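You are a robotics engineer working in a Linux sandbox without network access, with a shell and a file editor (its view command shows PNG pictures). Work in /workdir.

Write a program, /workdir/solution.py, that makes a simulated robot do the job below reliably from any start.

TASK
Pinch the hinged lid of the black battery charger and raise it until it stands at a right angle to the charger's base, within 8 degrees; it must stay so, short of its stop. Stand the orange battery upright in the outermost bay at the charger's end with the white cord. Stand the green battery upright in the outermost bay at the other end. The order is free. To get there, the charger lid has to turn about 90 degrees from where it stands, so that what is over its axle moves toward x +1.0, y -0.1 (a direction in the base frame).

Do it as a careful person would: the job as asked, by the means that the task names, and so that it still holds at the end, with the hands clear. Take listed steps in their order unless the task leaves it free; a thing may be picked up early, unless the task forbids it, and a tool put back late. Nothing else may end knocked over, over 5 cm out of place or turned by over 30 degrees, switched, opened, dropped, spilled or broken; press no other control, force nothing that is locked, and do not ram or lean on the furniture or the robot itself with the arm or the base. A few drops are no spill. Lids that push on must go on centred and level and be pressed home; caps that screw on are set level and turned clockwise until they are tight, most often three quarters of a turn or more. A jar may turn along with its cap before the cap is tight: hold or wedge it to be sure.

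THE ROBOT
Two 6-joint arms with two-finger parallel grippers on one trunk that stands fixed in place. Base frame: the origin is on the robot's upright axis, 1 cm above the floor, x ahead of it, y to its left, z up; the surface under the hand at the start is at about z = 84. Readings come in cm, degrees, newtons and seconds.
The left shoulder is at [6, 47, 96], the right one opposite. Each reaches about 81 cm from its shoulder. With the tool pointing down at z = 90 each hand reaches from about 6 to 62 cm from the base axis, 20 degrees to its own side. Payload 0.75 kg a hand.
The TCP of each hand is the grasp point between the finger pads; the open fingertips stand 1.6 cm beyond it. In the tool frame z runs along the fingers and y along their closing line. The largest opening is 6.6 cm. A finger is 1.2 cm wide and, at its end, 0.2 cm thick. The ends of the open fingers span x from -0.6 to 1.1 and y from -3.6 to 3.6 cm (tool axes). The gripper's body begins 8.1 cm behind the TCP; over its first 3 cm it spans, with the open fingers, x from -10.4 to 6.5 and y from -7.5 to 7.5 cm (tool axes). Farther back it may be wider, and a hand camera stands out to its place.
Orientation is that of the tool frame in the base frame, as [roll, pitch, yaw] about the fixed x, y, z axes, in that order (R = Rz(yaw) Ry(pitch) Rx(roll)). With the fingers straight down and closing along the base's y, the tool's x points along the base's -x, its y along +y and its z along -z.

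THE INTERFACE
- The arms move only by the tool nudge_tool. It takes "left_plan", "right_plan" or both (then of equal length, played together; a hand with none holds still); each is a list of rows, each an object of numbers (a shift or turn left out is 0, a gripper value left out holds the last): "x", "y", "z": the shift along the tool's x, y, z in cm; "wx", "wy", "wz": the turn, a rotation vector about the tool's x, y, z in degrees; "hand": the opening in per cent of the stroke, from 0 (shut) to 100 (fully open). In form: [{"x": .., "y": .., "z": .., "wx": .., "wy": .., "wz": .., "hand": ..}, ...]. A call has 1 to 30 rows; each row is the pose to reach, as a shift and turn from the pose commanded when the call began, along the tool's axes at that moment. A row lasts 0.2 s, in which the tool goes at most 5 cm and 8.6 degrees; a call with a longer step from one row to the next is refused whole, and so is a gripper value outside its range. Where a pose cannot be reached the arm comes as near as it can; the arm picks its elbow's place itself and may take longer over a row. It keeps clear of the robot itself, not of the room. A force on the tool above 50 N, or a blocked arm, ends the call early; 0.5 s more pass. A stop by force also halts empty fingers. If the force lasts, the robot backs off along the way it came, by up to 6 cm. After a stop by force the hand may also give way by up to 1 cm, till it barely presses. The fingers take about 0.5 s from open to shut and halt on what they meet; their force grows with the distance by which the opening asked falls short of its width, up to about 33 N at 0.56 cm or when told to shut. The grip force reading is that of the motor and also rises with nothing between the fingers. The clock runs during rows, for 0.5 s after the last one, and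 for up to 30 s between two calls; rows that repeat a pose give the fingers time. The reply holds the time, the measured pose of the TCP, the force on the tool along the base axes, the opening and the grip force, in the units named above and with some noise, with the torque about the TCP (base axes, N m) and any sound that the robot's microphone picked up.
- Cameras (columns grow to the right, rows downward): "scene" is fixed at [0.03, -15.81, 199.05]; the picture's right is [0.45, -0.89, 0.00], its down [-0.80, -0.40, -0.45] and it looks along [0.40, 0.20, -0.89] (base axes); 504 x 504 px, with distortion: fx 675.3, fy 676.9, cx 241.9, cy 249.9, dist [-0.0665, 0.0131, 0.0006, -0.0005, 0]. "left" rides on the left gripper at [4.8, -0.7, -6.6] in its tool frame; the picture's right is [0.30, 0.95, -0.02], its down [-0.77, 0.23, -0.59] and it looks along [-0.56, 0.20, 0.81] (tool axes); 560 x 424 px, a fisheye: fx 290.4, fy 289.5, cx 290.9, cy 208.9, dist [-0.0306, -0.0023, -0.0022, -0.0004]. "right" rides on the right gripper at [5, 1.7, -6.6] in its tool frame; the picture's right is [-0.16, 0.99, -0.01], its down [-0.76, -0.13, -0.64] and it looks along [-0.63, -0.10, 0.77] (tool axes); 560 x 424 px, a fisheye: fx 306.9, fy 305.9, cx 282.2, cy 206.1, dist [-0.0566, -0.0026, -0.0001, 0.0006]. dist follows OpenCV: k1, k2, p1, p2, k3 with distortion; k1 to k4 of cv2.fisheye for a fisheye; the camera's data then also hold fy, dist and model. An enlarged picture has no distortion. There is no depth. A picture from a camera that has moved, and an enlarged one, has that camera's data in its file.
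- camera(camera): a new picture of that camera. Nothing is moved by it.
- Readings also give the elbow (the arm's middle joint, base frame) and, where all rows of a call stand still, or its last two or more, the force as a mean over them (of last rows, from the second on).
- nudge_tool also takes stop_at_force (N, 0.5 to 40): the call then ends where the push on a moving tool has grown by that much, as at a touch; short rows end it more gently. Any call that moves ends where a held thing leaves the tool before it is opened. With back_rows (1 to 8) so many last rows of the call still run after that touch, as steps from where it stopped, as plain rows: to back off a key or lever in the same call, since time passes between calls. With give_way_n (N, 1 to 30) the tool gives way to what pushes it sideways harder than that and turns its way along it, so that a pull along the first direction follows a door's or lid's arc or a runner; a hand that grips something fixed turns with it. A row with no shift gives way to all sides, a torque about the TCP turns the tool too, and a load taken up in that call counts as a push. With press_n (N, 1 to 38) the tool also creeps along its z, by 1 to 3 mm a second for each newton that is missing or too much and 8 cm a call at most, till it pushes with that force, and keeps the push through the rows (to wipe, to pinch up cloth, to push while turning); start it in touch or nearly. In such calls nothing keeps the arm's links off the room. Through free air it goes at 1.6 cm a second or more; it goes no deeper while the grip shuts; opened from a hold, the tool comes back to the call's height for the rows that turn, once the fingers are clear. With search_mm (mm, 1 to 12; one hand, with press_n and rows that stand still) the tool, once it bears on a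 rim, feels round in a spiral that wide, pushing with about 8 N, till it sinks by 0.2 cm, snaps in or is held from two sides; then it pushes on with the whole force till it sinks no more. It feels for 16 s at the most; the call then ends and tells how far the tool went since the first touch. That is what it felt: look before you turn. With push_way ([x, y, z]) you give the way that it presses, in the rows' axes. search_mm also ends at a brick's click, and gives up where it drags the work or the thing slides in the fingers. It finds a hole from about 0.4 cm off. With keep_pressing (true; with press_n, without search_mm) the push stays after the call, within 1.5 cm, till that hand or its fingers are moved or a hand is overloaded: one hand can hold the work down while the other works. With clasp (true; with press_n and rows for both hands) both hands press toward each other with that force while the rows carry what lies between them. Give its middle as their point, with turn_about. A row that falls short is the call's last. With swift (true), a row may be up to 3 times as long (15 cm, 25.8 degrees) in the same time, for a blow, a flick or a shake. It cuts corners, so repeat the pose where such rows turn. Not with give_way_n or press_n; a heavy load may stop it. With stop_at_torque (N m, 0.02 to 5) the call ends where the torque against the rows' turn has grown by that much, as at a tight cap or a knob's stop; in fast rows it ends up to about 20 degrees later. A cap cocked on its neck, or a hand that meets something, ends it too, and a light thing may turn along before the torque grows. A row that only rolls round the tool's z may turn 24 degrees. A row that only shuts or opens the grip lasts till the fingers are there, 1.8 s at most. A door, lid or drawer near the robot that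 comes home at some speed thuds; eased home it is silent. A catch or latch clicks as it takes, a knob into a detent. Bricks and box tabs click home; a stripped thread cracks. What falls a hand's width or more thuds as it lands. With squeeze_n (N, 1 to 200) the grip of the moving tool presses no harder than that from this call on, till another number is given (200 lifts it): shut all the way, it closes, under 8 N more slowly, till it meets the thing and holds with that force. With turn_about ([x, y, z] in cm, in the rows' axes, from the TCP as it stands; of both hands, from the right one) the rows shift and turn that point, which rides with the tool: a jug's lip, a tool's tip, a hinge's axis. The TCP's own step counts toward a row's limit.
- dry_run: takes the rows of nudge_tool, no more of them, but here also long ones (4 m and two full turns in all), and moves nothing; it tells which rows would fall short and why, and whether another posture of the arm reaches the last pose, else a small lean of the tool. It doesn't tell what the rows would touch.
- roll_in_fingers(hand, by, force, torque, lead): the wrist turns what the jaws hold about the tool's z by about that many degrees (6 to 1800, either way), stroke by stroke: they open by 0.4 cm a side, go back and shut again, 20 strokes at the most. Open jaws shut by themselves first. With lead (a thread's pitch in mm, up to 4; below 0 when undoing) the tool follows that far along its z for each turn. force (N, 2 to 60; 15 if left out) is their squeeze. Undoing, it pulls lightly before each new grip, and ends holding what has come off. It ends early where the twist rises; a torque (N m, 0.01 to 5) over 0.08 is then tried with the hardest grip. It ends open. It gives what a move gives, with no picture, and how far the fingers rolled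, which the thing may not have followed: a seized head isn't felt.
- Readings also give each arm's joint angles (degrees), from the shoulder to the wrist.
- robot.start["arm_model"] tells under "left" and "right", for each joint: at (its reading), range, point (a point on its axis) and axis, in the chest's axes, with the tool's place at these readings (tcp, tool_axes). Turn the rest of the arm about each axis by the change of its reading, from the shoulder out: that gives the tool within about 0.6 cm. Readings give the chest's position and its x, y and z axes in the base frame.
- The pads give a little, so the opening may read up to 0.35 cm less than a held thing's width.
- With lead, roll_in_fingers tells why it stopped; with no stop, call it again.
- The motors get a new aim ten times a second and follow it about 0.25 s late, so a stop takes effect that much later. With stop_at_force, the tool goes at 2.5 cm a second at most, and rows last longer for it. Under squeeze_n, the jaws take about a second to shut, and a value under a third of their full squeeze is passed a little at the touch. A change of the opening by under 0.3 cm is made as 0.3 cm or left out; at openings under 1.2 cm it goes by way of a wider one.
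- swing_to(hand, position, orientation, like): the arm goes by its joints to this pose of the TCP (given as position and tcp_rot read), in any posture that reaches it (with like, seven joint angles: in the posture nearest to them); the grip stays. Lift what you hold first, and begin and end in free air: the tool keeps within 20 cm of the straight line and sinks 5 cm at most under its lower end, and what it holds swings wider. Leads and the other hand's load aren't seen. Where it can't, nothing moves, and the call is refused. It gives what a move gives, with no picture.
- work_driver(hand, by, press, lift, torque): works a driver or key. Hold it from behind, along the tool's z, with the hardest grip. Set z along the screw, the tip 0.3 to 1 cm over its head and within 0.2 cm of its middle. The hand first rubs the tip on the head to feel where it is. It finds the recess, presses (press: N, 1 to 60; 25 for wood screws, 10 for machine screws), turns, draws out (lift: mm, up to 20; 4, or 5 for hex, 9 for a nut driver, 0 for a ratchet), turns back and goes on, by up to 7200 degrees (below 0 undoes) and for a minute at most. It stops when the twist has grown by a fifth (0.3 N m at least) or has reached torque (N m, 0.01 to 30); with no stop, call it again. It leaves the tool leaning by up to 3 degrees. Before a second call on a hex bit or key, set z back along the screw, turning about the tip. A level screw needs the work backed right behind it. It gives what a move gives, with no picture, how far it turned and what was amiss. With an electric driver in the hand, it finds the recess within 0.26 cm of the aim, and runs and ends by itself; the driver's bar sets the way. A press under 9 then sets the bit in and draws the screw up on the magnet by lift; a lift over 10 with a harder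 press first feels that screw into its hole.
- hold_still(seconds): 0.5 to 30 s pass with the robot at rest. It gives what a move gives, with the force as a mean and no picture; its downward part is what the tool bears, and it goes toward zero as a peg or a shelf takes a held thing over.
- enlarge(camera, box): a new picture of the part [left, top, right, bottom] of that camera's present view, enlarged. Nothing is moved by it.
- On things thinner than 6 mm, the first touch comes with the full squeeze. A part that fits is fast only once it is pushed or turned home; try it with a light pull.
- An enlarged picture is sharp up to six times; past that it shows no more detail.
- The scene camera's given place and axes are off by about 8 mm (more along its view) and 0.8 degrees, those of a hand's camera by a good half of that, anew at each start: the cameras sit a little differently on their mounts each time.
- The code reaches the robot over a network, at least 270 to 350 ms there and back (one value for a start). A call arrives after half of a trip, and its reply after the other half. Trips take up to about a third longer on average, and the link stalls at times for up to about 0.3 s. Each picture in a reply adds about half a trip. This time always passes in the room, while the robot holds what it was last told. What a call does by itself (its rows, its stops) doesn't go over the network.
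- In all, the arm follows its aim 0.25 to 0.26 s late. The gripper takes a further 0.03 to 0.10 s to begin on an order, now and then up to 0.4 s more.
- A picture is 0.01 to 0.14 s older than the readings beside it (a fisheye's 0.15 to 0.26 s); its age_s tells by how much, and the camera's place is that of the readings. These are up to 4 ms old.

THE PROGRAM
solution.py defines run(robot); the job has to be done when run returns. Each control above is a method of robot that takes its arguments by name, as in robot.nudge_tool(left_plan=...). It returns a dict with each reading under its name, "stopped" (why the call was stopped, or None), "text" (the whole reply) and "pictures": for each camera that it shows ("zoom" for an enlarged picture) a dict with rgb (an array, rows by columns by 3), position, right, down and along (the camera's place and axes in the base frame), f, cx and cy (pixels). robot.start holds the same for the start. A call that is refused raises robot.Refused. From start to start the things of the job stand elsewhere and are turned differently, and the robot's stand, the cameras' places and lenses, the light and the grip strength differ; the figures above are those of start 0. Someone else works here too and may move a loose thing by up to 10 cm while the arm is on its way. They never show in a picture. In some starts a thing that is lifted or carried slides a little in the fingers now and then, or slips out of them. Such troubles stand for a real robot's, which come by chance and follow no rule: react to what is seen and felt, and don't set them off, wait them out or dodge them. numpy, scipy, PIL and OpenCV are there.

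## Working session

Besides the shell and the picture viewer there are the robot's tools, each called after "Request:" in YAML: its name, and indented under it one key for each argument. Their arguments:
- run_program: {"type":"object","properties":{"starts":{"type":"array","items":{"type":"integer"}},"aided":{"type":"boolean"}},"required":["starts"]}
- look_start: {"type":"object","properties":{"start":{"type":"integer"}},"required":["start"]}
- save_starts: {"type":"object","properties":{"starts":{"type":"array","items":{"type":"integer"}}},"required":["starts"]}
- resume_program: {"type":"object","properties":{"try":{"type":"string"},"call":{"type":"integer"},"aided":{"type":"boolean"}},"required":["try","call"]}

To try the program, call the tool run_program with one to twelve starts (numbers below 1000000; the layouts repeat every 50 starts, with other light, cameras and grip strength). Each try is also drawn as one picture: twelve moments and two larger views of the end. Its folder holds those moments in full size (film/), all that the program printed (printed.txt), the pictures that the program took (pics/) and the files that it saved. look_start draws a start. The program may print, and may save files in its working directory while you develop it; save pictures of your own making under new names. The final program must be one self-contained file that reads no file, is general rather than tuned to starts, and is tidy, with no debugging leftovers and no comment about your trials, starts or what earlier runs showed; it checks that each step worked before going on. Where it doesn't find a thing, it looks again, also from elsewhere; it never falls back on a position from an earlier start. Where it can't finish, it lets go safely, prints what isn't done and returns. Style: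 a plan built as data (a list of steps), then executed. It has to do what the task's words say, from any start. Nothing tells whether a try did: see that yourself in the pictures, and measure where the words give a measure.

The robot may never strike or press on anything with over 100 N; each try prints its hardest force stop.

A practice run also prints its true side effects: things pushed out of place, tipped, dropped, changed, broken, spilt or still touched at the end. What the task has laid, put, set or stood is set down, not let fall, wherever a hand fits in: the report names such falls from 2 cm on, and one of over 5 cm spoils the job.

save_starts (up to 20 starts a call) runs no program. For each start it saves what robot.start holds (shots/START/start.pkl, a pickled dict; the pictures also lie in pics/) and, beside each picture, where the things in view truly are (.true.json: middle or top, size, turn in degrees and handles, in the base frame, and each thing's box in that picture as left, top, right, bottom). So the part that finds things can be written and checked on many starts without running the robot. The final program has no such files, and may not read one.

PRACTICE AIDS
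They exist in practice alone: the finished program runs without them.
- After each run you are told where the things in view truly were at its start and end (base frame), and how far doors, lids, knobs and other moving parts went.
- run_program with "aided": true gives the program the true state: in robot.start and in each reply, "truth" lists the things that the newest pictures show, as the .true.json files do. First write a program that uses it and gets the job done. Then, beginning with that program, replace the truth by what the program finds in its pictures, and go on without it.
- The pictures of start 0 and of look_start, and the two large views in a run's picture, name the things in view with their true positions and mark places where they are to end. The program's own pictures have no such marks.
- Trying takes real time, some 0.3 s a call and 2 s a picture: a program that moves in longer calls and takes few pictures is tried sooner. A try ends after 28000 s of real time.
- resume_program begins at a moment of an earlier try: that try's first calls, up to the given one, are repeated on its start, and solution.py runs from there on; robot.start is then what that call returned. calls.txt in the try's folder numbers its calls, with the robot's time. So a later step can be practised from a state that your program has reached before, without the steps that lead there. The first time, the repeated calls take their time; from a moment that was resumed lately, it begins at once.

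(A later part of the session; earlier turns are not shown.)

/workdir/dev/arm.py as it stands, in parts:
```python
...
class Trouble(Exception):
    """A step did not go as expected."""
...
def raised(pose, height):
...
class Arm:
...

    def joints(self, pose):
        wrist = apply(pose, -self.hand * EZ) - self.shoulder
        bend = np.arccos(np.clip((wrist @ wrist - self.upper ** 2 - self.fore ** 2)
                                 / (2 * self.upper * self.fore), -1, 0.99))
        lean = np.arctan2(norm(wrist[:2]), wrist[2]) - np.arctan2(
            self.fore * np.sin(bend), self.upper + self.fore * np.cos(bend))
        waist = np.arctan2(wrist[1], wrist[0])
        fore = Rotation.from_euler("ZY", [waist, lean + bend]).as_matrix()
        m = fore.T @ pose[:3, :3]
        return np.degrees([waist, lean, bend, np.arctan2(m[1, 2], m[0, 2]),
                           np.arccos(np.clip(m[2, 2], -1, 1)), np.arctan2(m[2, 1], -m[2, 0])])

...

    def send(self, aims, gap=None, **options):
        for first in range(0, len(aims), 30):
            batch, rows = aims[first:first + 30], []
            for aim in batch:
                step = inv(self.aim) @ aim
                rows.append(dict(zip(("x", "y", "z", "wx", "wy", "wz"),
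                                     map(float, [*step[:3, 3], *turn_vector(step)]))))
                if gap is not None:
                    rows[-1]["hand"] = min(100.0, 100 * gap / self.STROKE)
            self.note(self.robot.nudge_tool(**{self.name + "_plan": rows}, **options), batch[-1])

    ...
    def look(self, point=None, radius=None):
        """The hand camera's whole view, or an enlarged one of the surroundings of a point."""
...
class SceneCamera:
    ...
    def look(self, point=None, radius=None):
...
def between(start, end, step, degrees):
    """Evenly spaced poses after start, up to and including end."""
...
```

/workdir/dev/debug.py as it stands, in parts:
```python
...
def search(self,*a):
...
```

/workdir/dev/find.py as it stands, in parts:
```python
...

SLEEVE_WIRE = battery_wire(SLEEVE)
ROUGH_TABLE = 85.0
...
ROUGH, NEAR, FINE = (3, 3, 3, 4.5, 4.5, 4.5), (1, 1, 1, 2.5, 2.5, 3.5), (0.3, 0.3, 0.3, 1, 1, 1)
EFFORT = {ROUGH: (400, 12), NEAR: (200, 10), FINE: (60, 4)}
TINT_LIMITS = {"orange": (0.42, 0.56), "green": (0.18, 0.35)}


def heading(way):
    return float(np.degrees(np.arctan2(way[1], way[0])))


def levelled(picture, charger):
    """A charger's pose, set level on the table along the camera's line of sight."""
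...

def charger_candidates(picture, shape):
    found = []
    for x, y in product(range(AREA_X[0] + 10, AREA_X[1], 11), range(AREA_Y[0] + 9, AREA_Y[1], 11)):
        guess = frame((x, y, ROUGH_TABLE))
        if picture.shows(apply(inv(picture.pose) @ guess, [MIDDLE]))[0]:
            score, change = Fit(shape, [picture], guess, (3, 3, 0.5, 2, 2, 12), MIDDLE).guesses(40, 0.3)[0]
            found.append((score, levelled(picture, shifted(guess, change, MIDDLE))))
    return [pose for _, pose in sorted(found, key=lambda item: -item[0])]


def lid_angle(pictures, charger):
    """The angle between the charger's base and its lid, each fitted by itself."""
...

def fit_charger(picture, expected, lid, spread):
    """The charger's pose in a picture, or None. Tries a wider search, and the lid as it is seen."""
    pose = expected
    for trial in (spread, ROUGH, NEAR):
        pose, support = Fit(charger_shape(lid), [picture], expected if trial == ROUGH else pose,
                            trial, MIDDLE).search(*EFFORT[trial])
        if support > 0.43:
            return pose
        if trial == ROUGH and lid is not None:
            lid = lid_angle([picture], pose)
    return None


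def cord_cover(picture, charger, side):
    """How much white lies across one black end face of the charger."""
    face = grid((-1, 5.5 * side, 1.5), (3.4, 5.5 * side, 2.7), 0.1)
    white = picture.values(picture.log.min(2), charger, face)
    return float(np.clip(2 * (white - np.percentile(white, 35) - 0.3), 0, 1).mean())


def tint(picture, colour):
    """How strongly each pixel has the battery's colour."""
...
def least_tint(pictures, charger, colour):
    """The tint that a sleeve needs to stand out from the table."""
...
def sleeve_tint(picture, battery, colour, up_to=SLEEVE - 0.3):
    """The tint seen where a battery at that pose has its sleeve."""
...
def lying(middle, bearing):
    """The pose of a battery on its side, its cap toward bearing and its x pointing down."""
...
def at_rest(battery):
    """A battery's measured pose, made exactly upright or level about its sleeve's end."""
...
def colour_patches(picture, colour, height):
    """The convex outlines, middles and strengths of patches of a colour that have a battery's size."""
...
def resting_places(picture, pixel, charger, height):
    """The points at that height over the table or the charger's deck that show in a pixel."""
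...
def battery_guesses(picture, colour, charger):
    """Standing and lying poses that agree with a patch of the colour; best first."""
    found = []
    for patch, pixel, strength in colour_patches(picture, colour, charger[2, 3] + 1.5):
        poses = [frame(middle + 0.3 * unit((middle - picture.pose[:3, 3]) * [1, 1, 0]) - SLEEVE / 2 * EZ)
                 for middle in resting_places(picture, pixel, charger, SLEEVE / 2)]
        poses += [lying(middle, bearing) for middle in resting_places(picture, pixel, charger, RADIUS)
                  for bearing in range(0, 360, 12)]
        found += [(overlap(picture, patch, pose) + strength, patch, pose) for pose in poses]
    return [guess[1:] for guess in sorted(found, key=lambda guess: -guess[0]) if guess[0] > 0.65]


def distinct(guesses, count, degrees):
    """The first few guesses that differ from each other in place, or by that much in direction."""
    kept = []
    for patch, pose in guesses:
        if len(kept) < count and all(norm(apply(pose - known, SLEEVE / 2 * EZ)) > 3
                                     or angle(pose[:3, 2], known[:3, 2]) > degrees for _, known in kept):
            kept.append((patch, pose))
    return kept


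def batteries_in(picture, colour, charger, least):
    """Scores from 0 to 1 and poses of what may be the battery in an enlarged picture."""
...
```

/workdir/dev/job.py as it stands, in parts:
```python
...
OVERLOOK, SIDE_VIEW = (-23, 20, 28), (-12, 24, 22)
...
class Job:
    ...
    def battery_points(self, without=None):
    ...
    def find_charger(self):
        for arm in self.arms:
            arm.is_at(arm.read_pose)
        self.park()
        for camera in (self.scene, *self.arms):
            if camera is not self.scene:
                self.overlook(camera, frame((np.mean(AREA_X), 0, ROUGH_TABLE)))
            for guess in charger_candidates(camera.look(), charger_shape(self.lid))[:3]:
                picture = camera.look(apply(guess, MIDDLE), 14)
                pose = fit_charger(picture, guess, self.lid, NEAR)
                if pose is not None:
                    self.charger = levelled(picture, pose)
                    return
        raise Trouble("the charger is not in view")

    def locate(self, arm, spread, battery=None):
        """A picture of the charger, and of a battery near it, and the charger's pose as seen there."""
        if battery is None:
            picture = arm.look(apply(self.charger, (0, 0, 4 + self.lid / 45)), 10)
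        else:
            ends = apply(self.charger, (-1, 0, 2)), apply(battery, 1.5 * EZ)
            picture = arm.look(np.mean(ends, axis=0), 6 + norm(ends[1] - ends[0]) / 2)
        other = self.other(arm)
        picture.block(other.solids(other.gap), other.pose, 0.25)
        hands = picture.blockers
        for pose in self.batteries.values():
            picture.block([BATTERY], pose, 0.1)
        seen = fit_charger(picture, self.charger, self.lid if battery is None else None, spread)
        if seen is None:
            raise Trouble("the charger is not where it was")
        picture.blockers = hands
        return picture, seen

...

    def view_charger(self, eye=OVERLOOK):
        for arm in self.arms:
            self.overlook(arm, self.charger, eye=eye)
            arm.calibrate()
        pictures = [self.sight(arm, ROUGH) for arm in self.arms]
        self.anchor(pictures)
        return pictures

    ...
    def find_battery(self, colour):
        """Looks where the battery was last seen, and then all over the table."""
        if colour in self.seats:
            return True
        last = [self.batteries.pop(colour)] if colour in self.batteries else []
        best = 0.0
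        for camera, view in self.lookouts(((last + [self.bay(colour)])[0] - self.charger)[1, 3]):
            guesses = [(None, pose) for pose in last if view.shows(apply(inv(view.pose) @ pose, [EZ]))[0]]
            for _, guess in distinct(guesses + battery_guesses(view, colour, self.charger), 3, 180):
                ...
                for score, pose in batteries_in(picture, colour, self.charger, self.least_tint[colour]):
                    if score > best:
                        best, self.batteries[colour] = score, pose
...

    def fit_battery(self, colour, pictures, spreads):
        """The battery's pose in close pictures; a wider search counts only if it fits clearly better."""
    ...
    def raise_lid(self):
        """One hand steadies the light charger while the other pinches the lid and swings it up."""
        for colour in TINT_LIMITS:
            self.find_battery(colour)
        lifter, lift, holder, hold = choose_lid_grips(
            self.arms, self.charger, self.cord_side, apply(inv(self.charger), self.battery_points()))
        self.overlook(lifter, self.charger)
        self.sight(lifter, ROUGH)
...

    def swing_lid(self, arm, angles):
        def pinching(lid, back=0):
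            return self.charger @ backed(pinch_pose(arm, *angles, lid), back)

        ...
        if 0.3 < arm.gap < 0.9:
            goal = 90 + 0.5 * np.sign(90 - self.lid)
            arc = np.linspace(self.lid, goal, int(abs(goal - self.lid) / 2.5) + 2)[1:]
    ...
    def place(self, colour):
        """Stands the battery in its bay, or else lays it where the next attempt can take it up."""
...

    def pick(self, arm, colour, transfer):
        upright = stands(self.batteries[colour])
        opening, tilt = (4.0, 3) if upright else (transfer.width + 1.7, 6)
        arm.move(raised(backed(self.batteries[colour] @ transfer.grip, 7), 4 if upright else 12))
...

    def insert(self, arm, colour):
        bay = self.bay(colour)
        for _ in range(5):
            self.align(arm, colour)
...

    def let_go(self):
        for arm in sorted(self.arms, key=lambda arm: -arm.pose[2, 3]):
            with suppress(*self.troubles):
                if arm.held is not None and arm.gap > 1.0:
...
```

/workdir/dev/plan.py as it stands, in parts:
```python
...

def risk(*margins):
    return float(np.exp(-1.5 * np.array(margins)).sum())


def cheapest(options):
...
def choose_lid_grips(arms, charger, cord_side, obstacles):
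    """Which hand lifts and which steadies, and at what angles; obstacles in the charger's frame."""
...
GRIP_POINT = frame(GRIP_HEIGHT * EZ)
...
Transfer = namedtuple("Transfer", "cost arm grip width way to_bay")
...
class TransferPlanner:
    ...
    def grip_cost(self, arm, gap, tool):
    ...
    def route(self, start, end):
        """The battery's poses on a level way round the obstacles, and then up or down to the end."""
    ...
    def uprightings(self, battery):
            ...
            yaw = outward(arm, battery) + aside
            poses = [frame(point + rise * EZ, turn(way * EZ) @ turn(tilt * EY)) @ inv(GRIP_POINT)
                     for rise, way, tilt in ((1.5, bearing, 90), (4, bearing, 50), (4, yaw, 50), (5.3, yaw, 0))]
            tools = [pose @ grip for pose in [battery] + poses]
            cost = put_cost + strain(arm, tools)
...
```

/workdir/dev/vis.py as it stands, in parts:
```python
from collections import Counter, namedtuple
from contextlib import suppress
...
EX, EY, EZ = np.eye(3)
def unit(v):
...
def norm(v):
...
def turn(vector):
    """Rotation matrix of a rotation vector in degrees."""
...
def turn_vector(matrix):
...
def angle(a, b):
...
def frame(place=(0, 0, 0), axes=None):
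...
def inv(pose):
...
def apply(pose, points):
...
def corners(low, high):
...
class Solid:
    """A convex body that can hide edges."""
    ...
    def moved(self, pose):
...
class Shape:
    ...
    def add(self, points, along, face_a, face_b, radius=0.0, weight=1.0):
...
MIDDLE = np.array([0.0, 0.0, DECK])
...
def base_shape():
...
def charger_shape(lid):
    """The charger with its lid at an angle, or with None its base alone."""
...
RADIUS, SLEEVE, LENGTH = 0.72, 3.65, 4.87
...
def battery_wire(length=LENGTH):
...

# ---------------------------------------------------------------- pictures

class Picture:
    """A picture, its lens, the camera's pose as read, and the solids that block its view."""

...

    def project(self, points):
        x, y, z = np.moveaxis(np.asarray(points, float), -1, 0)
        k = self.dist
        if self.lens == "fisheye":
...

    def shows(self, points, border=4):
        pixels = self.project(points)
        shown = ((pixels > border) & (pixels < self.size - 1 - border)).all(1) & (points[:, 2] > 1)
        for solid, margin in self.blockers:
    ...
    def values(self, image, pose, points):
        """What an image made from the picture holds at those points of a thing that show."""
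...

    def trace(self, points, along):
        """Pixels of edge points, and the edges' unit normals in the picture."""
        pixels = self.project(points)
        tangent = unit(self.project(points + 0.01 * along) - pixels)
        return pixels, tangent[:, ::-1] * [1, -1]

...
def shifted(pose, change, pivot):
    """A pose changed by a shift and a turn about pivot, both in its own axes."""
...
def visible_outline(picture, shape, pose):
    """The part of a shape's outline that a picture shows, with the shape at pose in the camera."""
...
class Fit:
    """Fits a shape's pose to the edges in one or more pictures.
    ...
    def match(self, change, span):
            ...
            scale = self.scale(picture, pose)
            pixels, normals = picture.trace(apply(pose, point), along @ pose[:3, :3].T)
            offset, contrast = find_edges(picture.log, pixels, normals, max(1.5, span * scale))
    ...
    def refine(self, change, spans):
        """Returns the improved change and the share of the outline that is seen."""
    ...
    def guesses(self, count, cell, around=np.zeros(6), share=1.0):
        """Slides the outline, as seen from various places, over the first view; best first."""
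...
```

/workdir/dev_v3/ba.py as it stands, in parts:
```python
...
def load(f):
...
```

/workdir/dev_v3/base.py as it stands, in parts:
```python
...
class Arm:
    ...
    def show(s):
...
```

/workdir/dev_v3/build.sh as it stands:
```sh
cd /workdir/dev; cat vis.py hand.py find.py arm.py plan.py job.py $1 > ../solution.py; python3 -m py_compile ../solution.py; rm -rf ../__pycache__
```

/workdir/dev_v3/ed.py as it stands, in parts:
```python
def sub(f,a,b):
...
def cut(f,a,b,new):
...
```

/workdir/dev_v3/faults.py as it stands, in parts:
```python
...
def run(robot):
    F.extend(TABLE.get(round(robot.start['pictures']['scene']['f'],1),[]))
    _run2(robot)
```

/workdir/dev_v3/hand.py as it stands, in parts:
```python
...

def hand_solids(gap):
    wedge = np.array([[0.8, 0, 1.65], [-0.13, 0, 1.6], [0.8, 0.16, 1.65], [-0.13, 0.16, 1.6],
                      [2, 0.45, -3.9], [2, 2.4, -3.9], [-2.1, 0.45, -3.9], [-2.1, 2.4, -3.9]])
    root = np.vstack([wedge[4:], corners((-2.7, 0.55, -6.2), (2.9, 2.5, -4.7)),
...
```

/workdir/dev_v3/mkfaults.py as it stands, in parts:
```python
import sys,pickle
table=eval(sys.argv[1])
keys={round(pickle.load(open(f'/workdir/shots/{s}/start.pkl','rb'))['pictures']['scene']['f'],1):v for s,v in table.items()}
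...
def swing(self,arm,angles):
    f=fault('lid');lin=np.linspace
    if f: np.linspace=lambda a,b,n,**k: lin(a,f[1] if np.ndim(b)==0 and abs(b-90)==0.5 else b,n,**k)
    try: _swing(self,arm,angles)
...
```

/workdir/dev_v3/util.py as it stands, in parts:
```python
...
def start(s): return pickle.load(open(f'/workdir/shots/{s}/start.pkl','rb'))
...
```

```bash
cd /workdir && head -24 runs/018_start33/trace.txt | cut -c1-120; echo; head -17 runs/017_start33/trace.txt | cut -c1-120; for s in 10005 500008; do echo == $s; grep -n -B2 -A4 -m1 -E "fit_charger.*sup 0\.[0-3]" runs/018_start$s/trace.txt | cut -c1-120; done; grep -E "SURVEY|TRACK" runs/018_start77706/trace.txt | cut -c1-100; ls runs/018_start33/pics | head -20
```

```text
   fit#0 calibrate [ 0.59 -0.09  0.15] [0.  0.1 0.1] sup 0.91
   fit#1 calibrate [-0.23 -0.11  0.73] [ 0.2 -0.  -0.2] sup 0.94
   fit#2 fit_charger [-0.09  0.57 -0.42] [-1.2  3.1  1.3] sup 0.38
   fit#3 fit_charger [-0.49  0.18 -5.33] [0.1 3.  1.2] sup 0.35
   fit#4 fit_charger [-0.16 -0.33 -0.74] [-0.7  1.8  0.1] sup 0.44
   fit#5 fit_charger [ 0.12  6.35 -3.16] [  0.9 -13.4   1.5] sup 0.21
   fit#6 fit_charger [-4.57  0.63  5.66] [ -0.2 -16.1   0.7] sup 0.28
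   fit#7 fit_charger [-0.04 -0.07  0.11] [-0.  -2.1  0. ] sup 0.29
TROUBLE t 15.6 the charger is not where it was
   fit#8 fit_charger [ 0.99  4.27 -2.15] [1.5 5.4 2.4] sup 0.22
   fit#9 fit_charger [3.4  5.47 0.33] [ -0.5 -14.    0.5] sup 0.25
   fit#10 fit_charger [ 0.16  0.46 -0.3 ] [ 0.1 -1.7  0. ] sup 0.35
   fit#11 fit_charger [-0.08  0.6  -0.33] [-0.8  3.1  1.3] sup 0.36
   fit#12 fit_charger [-0.35  0.07 -2.89] [0.  4.3 1.3] sup 0.19
   fit#13 fit_charger [-0.07  0.52 -0.07] [ 0.4  0.4 -0. ] sup 0.43
   fit#14 fit_charger [ 0.13  0.23 -0.53] [-0.6  0.2  1.4] sup 0.77
   fit#15 fit_charger [ 1.75  1.52 -0.23] [ 0.7 -0.3  0.7] sup 0.71
  sight left [-1.59 -0.84  0.16] [ 1.  -0.2  0.3]
   fit#16 fit_charger [ 0.14  2.2  -0.5 ] [2.5 4.2 0. ] sup 0.62
  sight right [-1.85 -1.04 -0.03] [ 4.2 -1.6 -2. ]
  cord 1.0 0.026
  cord -1.0 0.223
   fit#17 survey [-0.04 -0.04  0.49] [ 1.6 -1.  -0. ] sup 0.16
   fit#18 survey [-0.   -0.01 -0.51] [ 0.4  0.  -0. ] sup 0.23

   fit#0 calibrate [ 0.59 -0.09  0.15] [0.  0.1 0.1] sup 0.91
   fit#1 calibrate [-0.23 -0.11  0.73] [ 0.2 -0.  -0.2] sup 0.94
   fit#2 fit_charger [-0.09  0.57 -0.43] [-1.2  3.1  1.3] sup 0.38
   fit#3 fit_charger [-0.5   0.32 -5.4 ] [1.4 3.  1.1] sup 0.36
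   fit#4 fit_charger [-0.11  0.14 -0.36] [-0.4  1.2  0.1] sup 0.28
   fit#5 fit_charger [ 0.13  0.23 -0.54] [-0.5  0.2  1.4] sup 0.76
   fit#6 fit_charger [ 1.78  1.54 -0.2 ] [ 0.7 -0.4  0.7] sup 0.71
  sight left [-1.58 -0.84  0.16] [ 1.  -0.2  0.3]
   fit#7 fit_charger [ 0.19  2.2  -0.42] [2.4 4.  0.1] sup 0.62
  sight right [-1.85 -1.04 -0.08] [ 4.1 -1.5 -1.8]
  cord 1.0 0.029
  cord -1.0 0.219
   fit#8 survey [-0.02 -0.03  0.36] [ 1.4 -0.4 -0. ] sup 0.15
   fit#9 survey [-0.01  0.06 -0.85] [-2.1 -0.3  0. ] sup 0.19
   fit#10 survey [ 0.01  0.03 -0.37] [-1.5 -0.4  0. ] sup 0.22
   fit#11 survey [-0.06  0.07 -0.36] [-1.8 -2.   0. ] sup 0.23
SURVEY t 15.1 [48.52  3.17 84.96] yaw -7.4 lid -0.0 cord -1 [0.48 0.18]
== 10005
1-   fit#0 calibrate [-0.28 -0.27 -0.19] [0.  0.1 0.1] sup 0.93
2-   fit#1 calibrate [-0.37 -0.32  0.15] [ 0.1 -0.1 -0.1] sup 0.95
3:   fit#2 fit_charger [-0.07 -0.82  0.71] [-0.8  3.5  0.4] sup 0.28
4-   fit#3 fit_charger [-0.41  0.22 -2.75] [-0.7  4.5  0.4] sup 0.37
5-   fit#4 fit_charger [-0.12 -0.8  -0.29] [1.1 1.8 0. ] sup 0.39
6-   fit#5 fit_charger [ 0.15 -0.07 -1.05] [1.1 0.6 0.2] sup 0.72
7-   fit#6 fit_charger [ 0.78 -2.19  0.93] [-2.4  1.8 -0.5] sup 0.70
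== 500008
1-   fit#0 calibrate [ 0.11 -0.09 -0.7 ] [ 0.1 -0.1 -0. ] sup 0.91
2-   fit#1 calibrate [-0.75 -0.16  0.17] [ 0.1  0.  -0. ] sup 0.93
3:   fit#2 fit_charger [ 0.16 -0.11  0.31] [ 0.5 -1.5  2.3] sup 0.33
4-   fit#3 fit_charger [ 0.17 -0.01 -0.36] [ 6.3 -1.4  2.4] sup 0.34
5-   fit#4 fit_charger [ 3.07 -0.31  0.22] [-0.8 -7.3 -3.8] sup 0.32
6-   fit#5 fit_charger [ 0.26 -0.1  -0.96] [ 0.5 -0.4  3.5] sup 0.68
7-   fit#6 fit_charger [-0.8  -1.26 -0.45] [ 0.4 -0.5 -2.5] sup 0.68
SURVEY t 12.7 [44.63  1.5  84.97] yaw 1.2 lid 0.4 cord -1 [0.56 0.18]
TRACK [44.67  1.56 84.97] yaw 0.2
SURVEY t 106.7 [44.96  1.38 84.93] yaw 0.1 lid 85.5 cord -1 [0.56 0.18]
TRACK [45.14  1.51 84.93] yaw 0.3
SURVEY t 198.7 [44.74  1.65 84.75] yaw 0.8 lid 88.4 cord -1 [0.56 0.18]
SURVEY t 336.9 [44.94  1.37 85.1 ] yaw 1.4 lid 88.6 orange[-0.08 -3.65  1.17] [-0.01 -0.01  1.  ] co
SURVEY t 481.2 [44.94  1.29 84.97] yaw 1.3 lid 88.4 orange[-0.09 -3.63  1.19] [ 0.   -0.02  1.  ] gr
000_left.json
000_left.png
000_right.json
000_right.png
000_scene.json
000_scene.png
002_left.json
002_left.png
004_right.json
004_right.png
006_scene.json
006_scene.png
007_zoom.json
007_zoom.png
011_zoom.json
011_zoom.png
018_zoom.json
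018_zoom.png
022_scene.json
022_scene.png
```

```bash
cd /workdir && python3 dev/show.py 5 280 018_start33:4,14 018_start10005:4 018_start500008:3,5
```

```text
(no output)
```

View /workdir/pics/a.png

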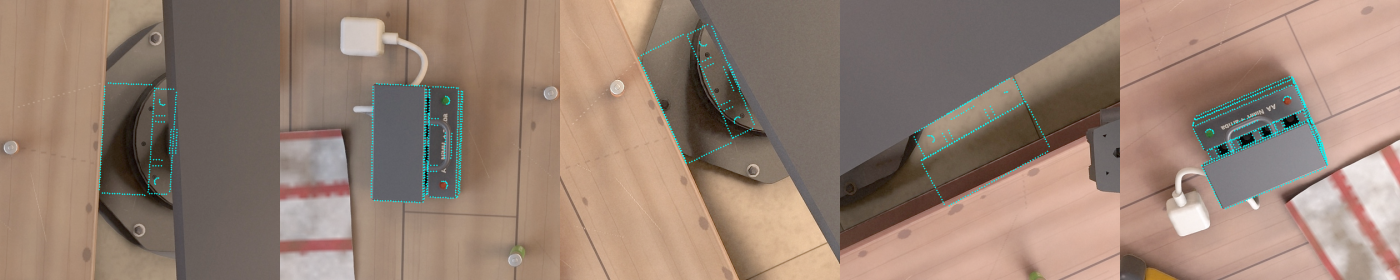

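```bash
cd /workdir/dev && python3 - <<'E'
from ed import *
cut('find.py','def fit_charger','def cord_cover','''def fit_charger(picture, expected, lid, spread):
    """The charger's pose and its support. Tries a wider search, and the lid as it is seen, if need be."""
    pose = expected
    for trial in (spread, ROUGH, NEAR):
        pose, support = Fit(charger_shape(lid), [picture], expected if trial == ROUGH else pose,
                            trial, MIDDLE).search(*EFFORT[trial])
        if support > FAIR_SUPPORT:
            break
        if trial == ROUGH and lid is not None:
            lid = lid_angle([picture], pose)
    return pose, support


''')
sub('find.py','TINT_LIMITS = {','FAIR_SUPPORT, SURE_SUPPORT = 0.43, 0.58\nTINT_LIMITS = {')
cut('job.py','            for guess in charger_candidates','        raise Trouble("the charger is not in view")','''            best = FAIR_SUPPORT
            for guess in charger_candidates(camera.look(), charger_shape(self.lid))[:6]:
                picture = camera.look(apply(guess, MIDDLE), 14)
                pose, support = fit_charger(picture, guess, self.lid, NEAR)
                if support > best:
                    best, self.charger = support, levelled(picture, pose)
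                if best > SURE_SUPPORT:
                    break
            if best > FAIR_SUPPORT:
                return
''')
sub('job.py','''        seen = fit_charger(picture, self.charger, self.lid if battery is None else None, spread)
        if seen is None:
''','''        seen, support = fit_charger(picture, self.charger, self.lid if battery is None else None, spread)
        if support <= FAIR_SUPPORT:
''')
sub('job.py','goal = 90 + 0.5 * np.sign(90 - self.lid)','goal = 90 + 1.5 * np.sign(90 - self.lid)')
E
sed -i 's/abs(b-90)==0.5/abs(b-90)==1.5/' mkfaults.py ../mkfaults.py 2>/dev/null; sh build.sh debug.py; cd ..; for r in runs/01[678]_*; do grep -B2 -m1 "  sight" $r/trace.txt | head -1 | awk '{print $NF}'; done | sort | paste -sd' '
```

```text
0.60 0.62 0.63 0.63 0.64 0.65 0.65 0.66 0.66 0.66 0.66 0.68 0.69 0.69 0.70 0.71 0.71 0.71 0.72 0.72 0.72 0.72 0.72 0.72 0.73 0.74 0.75 0.75 0.76 0.77 0.77 0.78 0.78 0.79 0.79
```

```bash
cd /workdir && sh dev/build.sh && wc solution.py && python3 -m pyflakes solution.py 2>&1 | head; awk 'length>100{print FILENAME": "FNR": "length": "$0}' dev/vis.py dev/hand.py dev/find.py dev/arm.py dev/plan.py dev/job.py; python3 - <<'E'
import ast,re
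s=open('/workdir/solution.py').read();t=ast.parse(s)
names=set()
for n in ast.walk(t):
    if isinstance(n,(ast.FunctionDef,ast.ClassDef)): names.add(n.name)
    if isinstance(n,ast.Name) and isinstance(n.ctx,ast.Store): names.add(n.id)
    if isinstance(n,ast.Attribute) and isinstance(n.ctx,ast.Store): names.add(n.attr)
print([n for n in names if len(re.findall(r'\b'+n+r'\b',s))<2])
E
```

```text
 1503  8232 70412 solution.py
python3.13: No module named pyflakes
dev/vis.py: 93: 104:         return np.vstack([np.linspace(a, b, int(norm(a - b) / 1.5) + 2) for a, b in self.points[edges]])
dev/vis.py: 358: 107:         self.expected = sum(visible_outline(picture, shape, view)[2].sum() for picture, view in self.views)
dev/vis.py: 392: 105:         return change, float((weight * clear * hit).sum() / (max(weight.sum(), 0.7 * self.expected) + 3))
dev/vis.py: 414: 101:             pixels, normals = picture.trace(apply(pose, point[shown]), along[shown] @ pose[:3, :3].T)
dev/vis.py: 421: 103:             found.append((score.max(), np.r_[apply(step, self.pivot) - self.pivot, turn_vector(step)]))
dev/vis.py: 431: 103:         for share, size, spans in ((1.0, 1.4 * cell, (0.5, 0.3, 0.2, 0.12)), (0.4, cell, (0.2, 0.12))):
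dev/find.py: 30: 107:             score, change = Fit(shape, [picture], guess, (3, 3, 0.5, 2, 2, 12), MIDDLE).guesses(40, 0.3)[0]
dev/find.py: 39: 103:         change, _ = Fit(base_shape(), [picture], charger, NEAR, MIDDLE).refine(np.zeros(6), Fit.POLISH)
dev/find.py: 45: 106:     """The charger's pose and its support. Tries a wider search, and the lid as it is seen, if need be."""
dev/find.py: 75: 105:     table = max(np.median(picture.values(tint(picture, colour), charger, front)) for picture in pictures)
dev/find.py: 113: 103:     """The convex outlines, middles and strengths of patches of a colour that have a battery's size."""
dev/find.py: 127: 105:             if 0.7 < area < 10 and AREA_X[0] < place[0] < AREA_X[1] and AREA_Y[0] < place[1] < AREA_Y[1]:
dev/find.py: 141: 105:         poses = [frame(middle + 0.3 * unit((middle - picture.pose[:3, 3]) * [1, 1, 0]) - SLEEVE / 2 * EZ)
dev/find.py: 143: 102:         poses += [lying(middle, bearing) for middle in resting_places(picture, pixel, charger, RADIUS)
dev/find.py: 154: 105:                                      or angle(pose[:3, 2], known[:3, 2]) > degrees for _, known in kept):
dev/arm.py: 97: 103:         return hand_solids(gap) + [Solid(corners((-1.4, -1.4, -2.6), (1.4, 1.4, 0))).moved(self.mount)]
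dev/arm.py: 180: 102:         """Finds where the camera truly sits, from where it sees the fingers, unless that is known."""
dev/arm.py: 219: 105:     count = int(max(norm((end - start)[:, 3]) / step, norm(turn_vector(inv(start) @ end)) / degrees)) + 1
dev/arm.py: 225: 105:     return poses[:1] + [pose for pair in zip(poses, poses[1:]) for pose in between(*pair, step, degrees)]
dev/plan.py: 101: 104:             self.steep.append((self.grip_cost(arm, 2.4, raised(self.bay, 0.6) @ put), arm, grip, aside))
dev/plan.py: 121: 101:         """The battery's poses on a level way round the obstacles, and then up or down to the end."""
dev/plan.py: 154: 112:                      for rise, way, tilt in ((1.5, bearing, 90), (4, bearing, 50), (4, yaw, 50), (5.3, yaw, 0))]
dev/plan.py: 169: 107:             grips.append((self.grip_cost(arm, width + 1.6, battery @ grip) + width / 30, arm, grip, width))
dev/plan.py: 179: 107:         return Transfer(cost, arm, grip, width, [pose @ grip for pose in self.route(lifted, place)], False)
dev/plan.py: 184: 113:             return cheapest((cost + min(0.1 * tries[arm] ** 2, 0.8), arm, *rest) for cost, arm, *rest in options)
dev/job.py: 39: 102:         """The charger's base, its posts and lid, the plug and what lies behind, the other battery."""
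dev/job.py: 73: 103:         """A picture of the charger, and of a battery near it, and the charger's pose as seen there."""
dev/job.py: 84: 105:         seen, support = fit_charger(picture, self.charger, self.lid if battery is None else None, spread)
dev/job.py: 117: 105:         """Shifts and turns the charger's pose, with those of the hands, to agree with their readings."""
dev/job.py: 119: 105:         yaw = heading((left.read_pose - right.read_pose)[:, 3]) - heading((left.pose - right.pose)[:, 3])
dev/job.py: 156: 104:         self.least_tint = {colour: least_tint(pictures, self.charger, colour) for colour in TINT_LIMITS}
dev/job.py: 165: 107:         return max(sleeve_tint(picture, battery, colour) for picture in pictures) > self.least_tint[colour]
dev/job.py: 168: 103:         """Brings the cameras, one after the other, to where they see the table; yields their views."""
dev/job.py: 176: 101:                 yield self.scene, self.scene.look(apply(self.charger, (-7, aside * arm.side, 0)), 20)
dev/job.py: 185: 106:             guesses = [(None, pose) for pose in last if view.shows(apply(inv(view.pose) @ pose, [EZ]))[0]]
dev/job.py: 188: 104:                 for score, pose in batteries_in(picture, colour, self.charger, self.least_tint[colour]):
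dev/job.py: 196: 105:         """The battery's pose in close pictures; a wider search counts only if it fits clearly better."""
dev/job.py: 217: 101:             self.arms, self.charger, self.cord_side, apply(inv(self.charger), self.battery_points()))
dev/job.py: 298: 113:             seen = at_rest(self.fit_battery(colour, [picture], np.outer([1, 2], [spread] * 3 + [tilt, tilt, 0])))
dev/job.py: 342: 101:         """Brings the held battery upright over a place on the deck, rising first if it hangs low."""
['run']
```

```bash
cd /workdir && cp solution.py /tmp/before.py && cd dev && python3 - <<'E'
from ed import *
sub('vis.py','from collections import Counter','''"""Raises a charger's lid to a right angle and stands two batteries in its outer bays.

The arms' readings are too coarse for the job, so edge models of the charger, the batteries and
the fingers are fitted to the cameras' pictures, and the hands are steered by what these show.
The plan stands at the end of this file. Lengths are in cm, angles in degrees, and poses are
4 x 4 matrices, in the base frame unless told otherwise.
"""

from collections import Counter''')
sub('vis.py','''        return np.vstack([np.linspace(a, b, int(norm(a - b) / 1.5) + 2) for a, b in self.points[edges]])

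    def hides(self, points, eye, margin=0.0):
''','''        return np.vstack([np.linspace(a, b, int(norm(a - b) / 1.5) + 2)
                          for a, b in self.points[edges]])

    def hides(self, points, eye, margin=0.0):
        """Which of the points the body, grown by margin, hides from eye."""
''')
sub('vis.py','''        self.expected = sum(visible_outline(picture, shape, view)[2].sum() for picture, view in self.views)

    def scale(self, picture, pose):
''','''        self.expected = sum(visible_outline(picture, shape, view)[2].sum()
                            for picture, view in self.views)

    def scale(self, picture, pose):
        """Pixels per cm."""
''')
sub('vis.py','''        return change, float((weight * clear * hit).sum() / (max(weight.sum(), 0.7 * self.expected) + 3))
''','''        whole = max(weight.sum(), 0.7 * self.expected) + 3
        return change, float((weight * clear * hit).sum() / whole)
''')
sub('vis.py','''picture.trace(apply(pose, point[shown]), along[shown] @ pose[:3, :3].T)''','''picture.trace(pose, point[shown], along[shown])''')
sub('vis.py','''picture.trace(apply(pose, point), along @ pose[:3, :3].T)''','''picture.trace(pose, point, along)''')
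sub('vis.py','''    def trace(self, points, along):
        """Pixels of edge points, and the edges' unit normals in the picture."""
        pixels = self.project(points)
        tangent = unit(self.project(points + 0.01 * along) - pixels)
''','''    def trace(self, view, points, along):
        """Pixels and unit normals of the edge points of a shape that has that pose in the camera."""
        pixels = self.project(apply(view, points))
        tangent = unit(self.project(apply(view, points + 0.01 * along)) - pixels)
'''.replace('of a shape that has that pose in the camera','of a shape at that pose in the camera'))
sub('vis.py','''            found.append((score.max(), np.r_[apply(step, self.pivot) - self.pivot, turn_vector(step)]))
''','''            shift = apply(step, self.pivot) - self.pivot
            found.append((score.max(), np.r_[shift, turn_vector(step)]))
''')
sub('vis.py','''        for share, size, spans in ((1.0, 1.4 * cell, (0.5, 0.3, 0.2, 0.12)), (0.4, cell, (0.2, 0.12))):
''','''        for share, size, spans in ((1.0, 1.4 * cell, (0.5, 0.3, 0.2, 0.12)),
                                   (0.4, cell, (0.2, 0.12))):
''')
sub('vis.py','''    def project(self, points):
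''','''    def project(self, points):
        """Pixels of points that are given in the camera's frame."""
''')
sub('vis.py','''    def shows(self, points, border=4):
''','''    def shows(self, points, border=4):
        """Which of the points, given in the camera's frame, are in view."""
''')
# the hand's shapes belong with the other shapes
h=open('hand.py').read().strip('\n').replace('def hand_solids(gap):\n','def hand_solids(gap):\n    """Four solids for the fingers, then three for the gripper\'s body, in the tool frame."""\n')
open('hand.py','w').write('')
sub('vis.py','# ---------------------------------------------------------------- pictures',h+'\n\n\n# ---------------------------------------------------------------- pictures')

cut('find.py','SLEEVE_WIRE =','def heading','''# Where the first search looks; the cameras then tell the true places and heights.
AREA_X, AREA_Y, ROUGH_TABLE = (16, 68), (-42, 42), 85.0

# How far off the charger's expected pose may be, and how many guesses are made and kept for it.
ROUGH, NEAR, FINE = (3, 3, 3, 4.5, 4.5, 4.5), (1, 1, 1, 2.5, 2.5, 3.5), (0.3, 0.3, 0.3, 1, 1, 1)
EFFORT = {ROUGH: (400, 12), NEAR: (200, 10), FINE: (60, 4)}

FAIR_SUPPORT, SURE_SUPPORT = 0.43, 0.58
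TINT_LIMITS = {"orange": (0.42, 0.56), "green": (0.18, 0.35)}
SLEEVE_WIRE = battery_wire(SLEEVE)


def in_area(point):
    return AREA_X[0] < point[0] < AREA_X[1] and AREA_Y[0] < point[1] < AREA_Y[1]


''')
sub('find.py','''def charger_candidates(picture, shape):
''','''def charger_candidates(picture, shape):
    """Poses at which the charger's outline meets edges of a wide picture; best first."""
''')
sub('find.py','''            score, change = Fit(shape, [picture], guess, (3, 3, 0.5, 2, 2, 12), MIDDLE).guesses(40, 0.3)[0]
''','''            fit = Fit(shape, [picture], guess, (3, 3, 0.5, 2, 2, 12), MIDDLE)
            score, change = fit.guesses(40, 0.3)[0]
''')
sub('find.py','''        change, _ = Fit(base_shape(), [picture], charger, NEAR, MIDDLE).refine(np.zeros(6), Fit.POLISH)
        fit.views[k] = picture, shifted(view, change, MIDDLE)
''','''        base = Fit(base_shape(), [picture], charger, NEAR, MIDDLE)
        fit.views[k] = picture, shifted(view, base.refine(np.zeros(6), Fit.POLISH)[0], MIDDLE)
''')
sub('find.py','''"""The charger's pose and its support. Tries a wider search, and the lid as it is seen, if need be."""''','''"""The charger's pose and support. If need be, searches wider and takes the lid as seen."""''')
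sub('find.py','''    table = max(np.median(picture.values(tint(picture, colour), charger, front)) for picture in pictures)
''','''    table = max(np.median(picture.values(tint(picture, colour), charger, front))
                for picture in pictures)
''')
sub('find.py','''"""The convex outlines, middles and strengths of patches of a colour that have a battery's size."""''','''"""The convex outlines, middles and strengths of battery-sized patches of a colour."""''')
sub('find.py','''10 and AREA_X[0] < place[0] < AREA_X[1] and AREA_Y[0] < place[1] < AREA_Y[1]:''','10 and in_area(place):')
cut('find.py','''    found = []
    for patch, pixel, strength''','''        found += [(overlap''','''    eye, found = picture.pose[:3, 3], []
    for patch, pixel, strength in colour_patches(picture, colour, charger[2, 3] + 1.5):
        poses = [frame(middle + 0.3 * unit((middle - eye) * [1, 1, 0]) - SLEEVE / 2 * EZ)
                 for middle in resting_places(picture, pixel, charger, SLEEVE / 2)]
        poses += [lying(middle, bearing)
                  for middle in resting_places(picture, pixel, charger, RADIUS)
                  for bearing in range(0, 360, 12)]
''')
cut('find.py','''    kept = []
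''','''            kept.append''','''    def differ(a, b):
        return norm(apply(a - b, SLEEVE / 2 * EZ)) > 3 or angle(a[:3, 2], b[:3, 2]) > degrees

    kept = []
    for patch, pose in guesses:
        if len(kept) < count and all(differ(pose, known) for _, known in kept):
''')

sub('arm.py','''        return hand_solids(gap) + [Solid(corners((-1.4, -1.4, -2.6), (1.4, 1.4, 0))).moved(self.mount)]
''','''        camera = Solid(corners((-1.4, -1.4, -2.6), (1.4, 1.4, 0)))
        return hand_solids(gap) + [camera.moved(self.mount)]
''')
sub('arm.py','"""Finds where the camera truly sits, from where it sees the fingers, unless that is known."""','"""Finds where the camera truly sits, by how it sees the fingers, unless that is known."""')
sub('arm.py','''    count = int(max(norm((end - start)[:, 3]) / step, norm(turn_vector(inv(start) @ end)) / degrees)) + 1
''','''    motion = inv(start) @ end
    count = int(max(norm(motion[:3, 3]) / step, norm(turn_vector(motion)) / degrees)) + 1
''')
sub('arm.py','''    return poses[:1] + [pose for pair in zip(poses, poses[1:]) for pose in between(*pair, step, degrees)]
''','''    return poses[:1] + [pose for pair in zip(poses, poses[1:])
                        for pose in between(*pair, step, degrees)]
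''')
sub('arm.py','''    def joints(self, pose):
''','''    def joints(self, pose):
        """The six joint angles, elbow up, that give a pose as read."""
''')
sub('arm.py','''    def send(self, aims, gap=None, **options):
''','''    def send(self, aims, gap=None, **options):
        """Commands the poses one after the other, each as a row."""
''')

sub('plan.py','''            self.steep.append((self.grip_cost(arm, 2.4, raised(self.bay, 0.6) @ put), arm, grip, aside))

    def crowding(self, arm, gap, poses):
''','''            cost = self.grip_cost(arm, 2.4, raised(self.bay, 0.6) @ put)
            self.steep.append((cost, arm, grip, aside))

    def crowding(self, arm, gap, poses):
        """The risk that the hand touches the table or an obstacle at these poses."""
''')
sub('plan.py','''"""The battery's poses on a level way round the obstacles, and then up or down to the end."""''','''"""The battery's poses on a level way round the obstacles, then up or down to the end."""''')
sub('plan.py','''            poses = [frame(point + rise * EZ, turn(way * EZ) @ turn(tilt * EY)) @ inv(GRIP_POINT)
                     for rise, way, tilt in ((1.5, bearing, 90), (4, bearing, 50), (4, yaw, 50), (5.3, yaw, 0))]
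''','''            stages = (1.5, bearing, 90), (4, bearing, 50), (4, yaw, 50), (5.3, yaw, 0)
            poses = [frame(point + rise * EZ, turn(way * EZ) @ turn(tilt * EY)) @ inv(GRIP_POINT)
                     for rise, way, tilt in stages]
''')
sub('plan.py','''            grips.append((self.grip_cost(arm, width + 1.6, battery @ grip) + width / 30, arm, grip, width))
''','''            cost = self.grip_cost(arm, width + 1.6, battery @ grip) + width / 30
            grips.append((cost, arm, grip, width))
''')
sub('plan.py','''        return Transfer(cost, arm, grip, width, [pose @ grip for pose in self.route(lifted, place)], False)
''','''        way = [pose @ grip for pose in self.route(lifted, place)]
        return Transfer(cost, arm, grip, width, way, False)
''')
sub('plan.py','''            return cheapest((cost + min(0.1 * tries[arm] ** 2, 0.8), arm, *rest) for cost, arm, *rest in options)
''','''            return cheapest((cost + min(0.1 * tries[arm] ** 2, 0.8), arm, *rest)
                            for cost, arm, *rest in options)
''')
sub('plan.py','''def risk(*margins):
''','''def risk(*margins):
    """A cost that rises steeply as any of the margins shrinks."""
''')

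sub('job.py','''"""The charger's base, its posts and lid, the plug and what lies behind, the other battery."""''','''"""The charger's base; its posts and lid; its plug and what lies behind; the other cell."""'''.replace('the other cell','the other battery').replace("The charger's base; its posts and lid; its plug and what lies behind","The base; the posts and lid; the plug and what lies behind"))
sub('job.py','''"""A picture of the charger, and of a battery near it, and the charger's pose as seen there."""''','''"""A picture of the charger, with a battery near it, and the charger's pose as seen."""''')
sub('job.py','''        seen, support = fit_charger(picture, self.charger, self.lid if battery is None else None, spread)
''','''        lid = self.lid if battery is None else None
        seen, support = fit_charger(picture, self.charger, lid, spread)
''')
sub('job.py','''"""Shifts and turns the charger's pose, with those of the hands, to agree with their readings."""''','''"""Moves the charger's and the hands' poses together, to agree with the arms' readings."""''')
sub('job.py','''        yaw = heading((left.read_pose - right.read_pose)[:, 3]) - heading((left.pose - right.pose)[:, 3])
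''','''        yaw = (heading((left.read_pose - right.read_pose)[:, 3])
               - heading((left.pose - right.pose)[:, 3]))
''')
sub('job.py','''        self.least_tint = {colour: least_tint(pictures, self.charger, colour) for colour in TINT_LIMITS}
''','''        for colour in TINT_LIMITS:
            self.least_tint[colour] = least_tint(pictures, self.charger, colour)
''')
sub('job.py','''        return max(sleeve_tint(picture, battery, colour) for picture in pictures) > self.least_tint[colour]
''','''        return any(sleeve_tint(picture, battery, colour) > self.least_tint[colour]
                   for picture in pictures)
''')
sub('job.py','"""Brings the cameras, one after the other, to where they see the table; yields their views."""','"""Brings the cameras in turn to where they see the table, and yields their views."""')
sub('job.py','''                yield self.scene, self.scene.look(apply(self.charger, (-7, aside * arm.side, 0)), 20)
''','''                middle = apply(self.charger, (-7, aside * arm.side, 0))
                yield self.scene, self.scene.look(middle, 20)
''')
cut('job.py','''            guesses = [(None, pose) for pose in last''','''                    if score > best''','''            guesses = [(None, pose) for pose in last
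                       if view.shows(apply(inv(view.pose) @ pose, [EZ]))[0]]
            for _, guess in distinct(guesses + battery_guesses(view, colour, self.charger), 3, 180):
                picture = camera.look(apply(guess, SLEEVE / 2 * EZ), 5)
                for score, pose in batteries_in(picture, colour, self.charger, least):
''')
sub('job.py','''        best = 0.0
''','''        best, least = 0.0, self.least_tint[colour]
''')
sub('job.py','''"""The battery's pose in close pictures; a wider search counts only if it fits clearly better."""''','''"""The battery's pose in close pictures; a wider search has to fit clearly better."""''')
sub('job.py','''        lifter, lift, holder, hold = choose_lid_grips(
            self.arms, self.charger, self.cord_side, apply(inv(self.charger), self.battery_points()))
''','''        batteries = apply(inv(self.charger), self.battery_points())
        lifter, lift, holder, hold = choose_lid_grips(
            self.arms, self.charger, self.cord_side, batteries)
''')
sub('job.py','''            seen = at_rest(self.fit_battery(colour, [picture], np.outer([1, 2], [spread] * 3 + [tilt, tilt, 0])))
''','''            spreads = np.outer([1, 2], [spread] * 3 + [tilt, tilt, 0])
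            seen = at_rest(self.fit_battery(colour, [picture], spreads))
''')
sub('job.py','"""Brings the held battery upright over a place on the deck, rising first if it hangs low."""','"""Brings the held battery upright over a place on the deck, rising first if it is low."""')
sub('job.py','''    def pick(self, arm, colour, transfer):
''','''    def pick(self, arm, colour, transfer):
        """Nears the battery in stages, with a look at each, and grips it."""
''')
sub('job.py','''    def insert(self, arm, colour):
''','''    def insert(self, arm, colour):
        """Lowers the held battery to its bay's floor, aligning it anew if it lands on the rim."""
''')
sub('job.py','''    def swing_lid(self, arm, angles):
''','''    def swing_lid(self, arm, angles):
        """Pinches the handle and, if it is between the fingers, leads it round the hinge."""
''')
sub('job.py','''    def let_go(self):
''','''    def let_go(self):
        """Sets down what is held and takes both hands clear, the higher one first."""
''')
sub('job.py','''    def view_charger(self, eye=OVERLOOK):
''','''    def view_charger(self, eye=OVERLOOK):
        """Pictures of the charger from both hands."""
''')
E
sh build.sh; cd ..; awk 'length>100{print FNR": "length": "$0}' solution.py; wc solution.py; python3 - <<'E'
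import re
s=open('/workdir/solution.py').read()
print(re.findall(r'\n{4,}',s), [m.group(0) for m in re.finditer(r'[^\n]\n{1,2}(def|class) \w+',s)], re.findall(r' +\n',s))
E
ls mkfaults.py dev/mkfaults.py; python3 dev/mkfaults.py "{999909:[('at_green',(-7.5,3,0.8),(0,25,0))],31410:[('at_orange',(-9,-5,0.8),(0,25,0))],271811:[('stale_charger',(3,3,0))],161812:[('front_orange',30,1)],4213:[('lid',60),('deck_green',0,0)],888814:[('lift_green',30,0)],65515:[('stale_orange',(-3,4,0)),('stale_green',(1.5,1.5,0))],90016:[('stale_charger',(-1,-7,0))]}" && sh dev/build.sh "debug.py faults.py" && python3 - <<'E'
import pickle
print([round(pickle.load(open(f'/workdir/shots/{s}/start.pkl','rb'))['pictures']['scene']['f'],1) for s in (999909,31410,271811,161812,4213,888814,65515,90016,777717,3018,600019,999920)])
E
grep -n "1.5" dev/faults.py | tail -2
```

```text
 1559  8562 72715 solution.py
[] ['s\n\ndef corners', 's\n\nclass Picture', 's\n\ndef shifted', 's\n\nclass Trouble', 's\n\ndef wire'] []
dev/mkfaults.py
12:        arm.move(about(apply(b,3*EZ),turn(tilt*ax))@arm.pose,1.5)ls: cannot access 'mkfaults.py': No such file or directory
Traceback (most recent call last):
  File "/workdir/dev/mkfaults.py", line 4, in <module>
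    assert len(keys)==len(table)
           ^^^^^^^^^^^^^^^^^^^^^
AssertionError
```

```bash
cd /workdir && python3 - <<'E'
s=open('dev/mkfaults.py').read()
s=s.replace("round(pickle.load(open(f'/workdir/shots/{s}/start.pkl','rb'))['pictures']['scene']['f'],1)","key(pickle.load(open(f'/workdir/shots/{s}/start.pkl','rb')))")
s=s.replace("table=eval","key=lambda st:tuple(round(float(st['pictures'][c]['f']),1) for c in ('scene','left','right'))\ntable=eval")
s=s.replace("round(robot.start['pictures']['scene']['f'],1)","tuple(round(float(robot.start['pictures'][c]['f']),1) for c in ('scene','left','right'))")
s=s.replace("abs(b-90)==0.5","abs(b-90)==1.5")
open('dev/mkfaults.py','w').write(s)
E
python3 dev/mkfaults.py "{999909:[('at_green',(-7.5,3,0.8),(0,25,0))],31410:[('at_orange',(-9,-5,0.8),(0,25,0))],271811:[('stale_charger',(3,3,0))],161812:[('front_orange',30,1)],4213:[('lid',60),('deck_green',0,0)],888814:[('lift_green',30,0)],65515:[('stale_orange',(-3,4,0)),('stale_green',(1.5,1.5,0))],90016:[('stale_charger',(-1,-7,0))]}" && sh dev/build.sh "debug.py faults.py"; head -2 dev/faults.py; grep -c "==1.5" dev/faults.py; python3 dev/l1.py 018 | head -3
```

```text
TABLE={(675.3, 295.5, 279.2): [('at_green', (-7.5, 3, 0.8), (0, 25, 0))], (655.4, 281.7, 293.2): [('at_orange', (-9, -5, 0.8), (0, 25, 0))], (662.0, 292.7, 293.5): [('stale_charger', (3, 3, 0))], (668.6, 299.6, 314.2): [('front_orange', 30, 1)], (618.0, 297.2, 301.2): [('lid', 60), ('deck_green', 0, 0)], (655.4, 298.1, 291.1): [('lift_green', 30, 0)], (608.3, 300.0, 292.0): [('stale_orange', (-3, 4, 0)), ('stale_green', (1.5, 1.5, 0))], (682.1, 292.6, 290.8): [('stale_charger', (-1, -7, 0))]}
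1
_start10005   |  90.5 -> 90.6 [90.9, 90.2]   |  90.3 -> 90.4 [90.7, 90.0]
8_start1003   |  90.6 -> 90.6 [90.8, 90.7]   |  90.5 -> 90.5 [90.2, 90.6]
start123457   |  87.3 -> 87.4 [86.8, 87.8]   |  87.3 -> 87.3 [86.5, 87.7]
```

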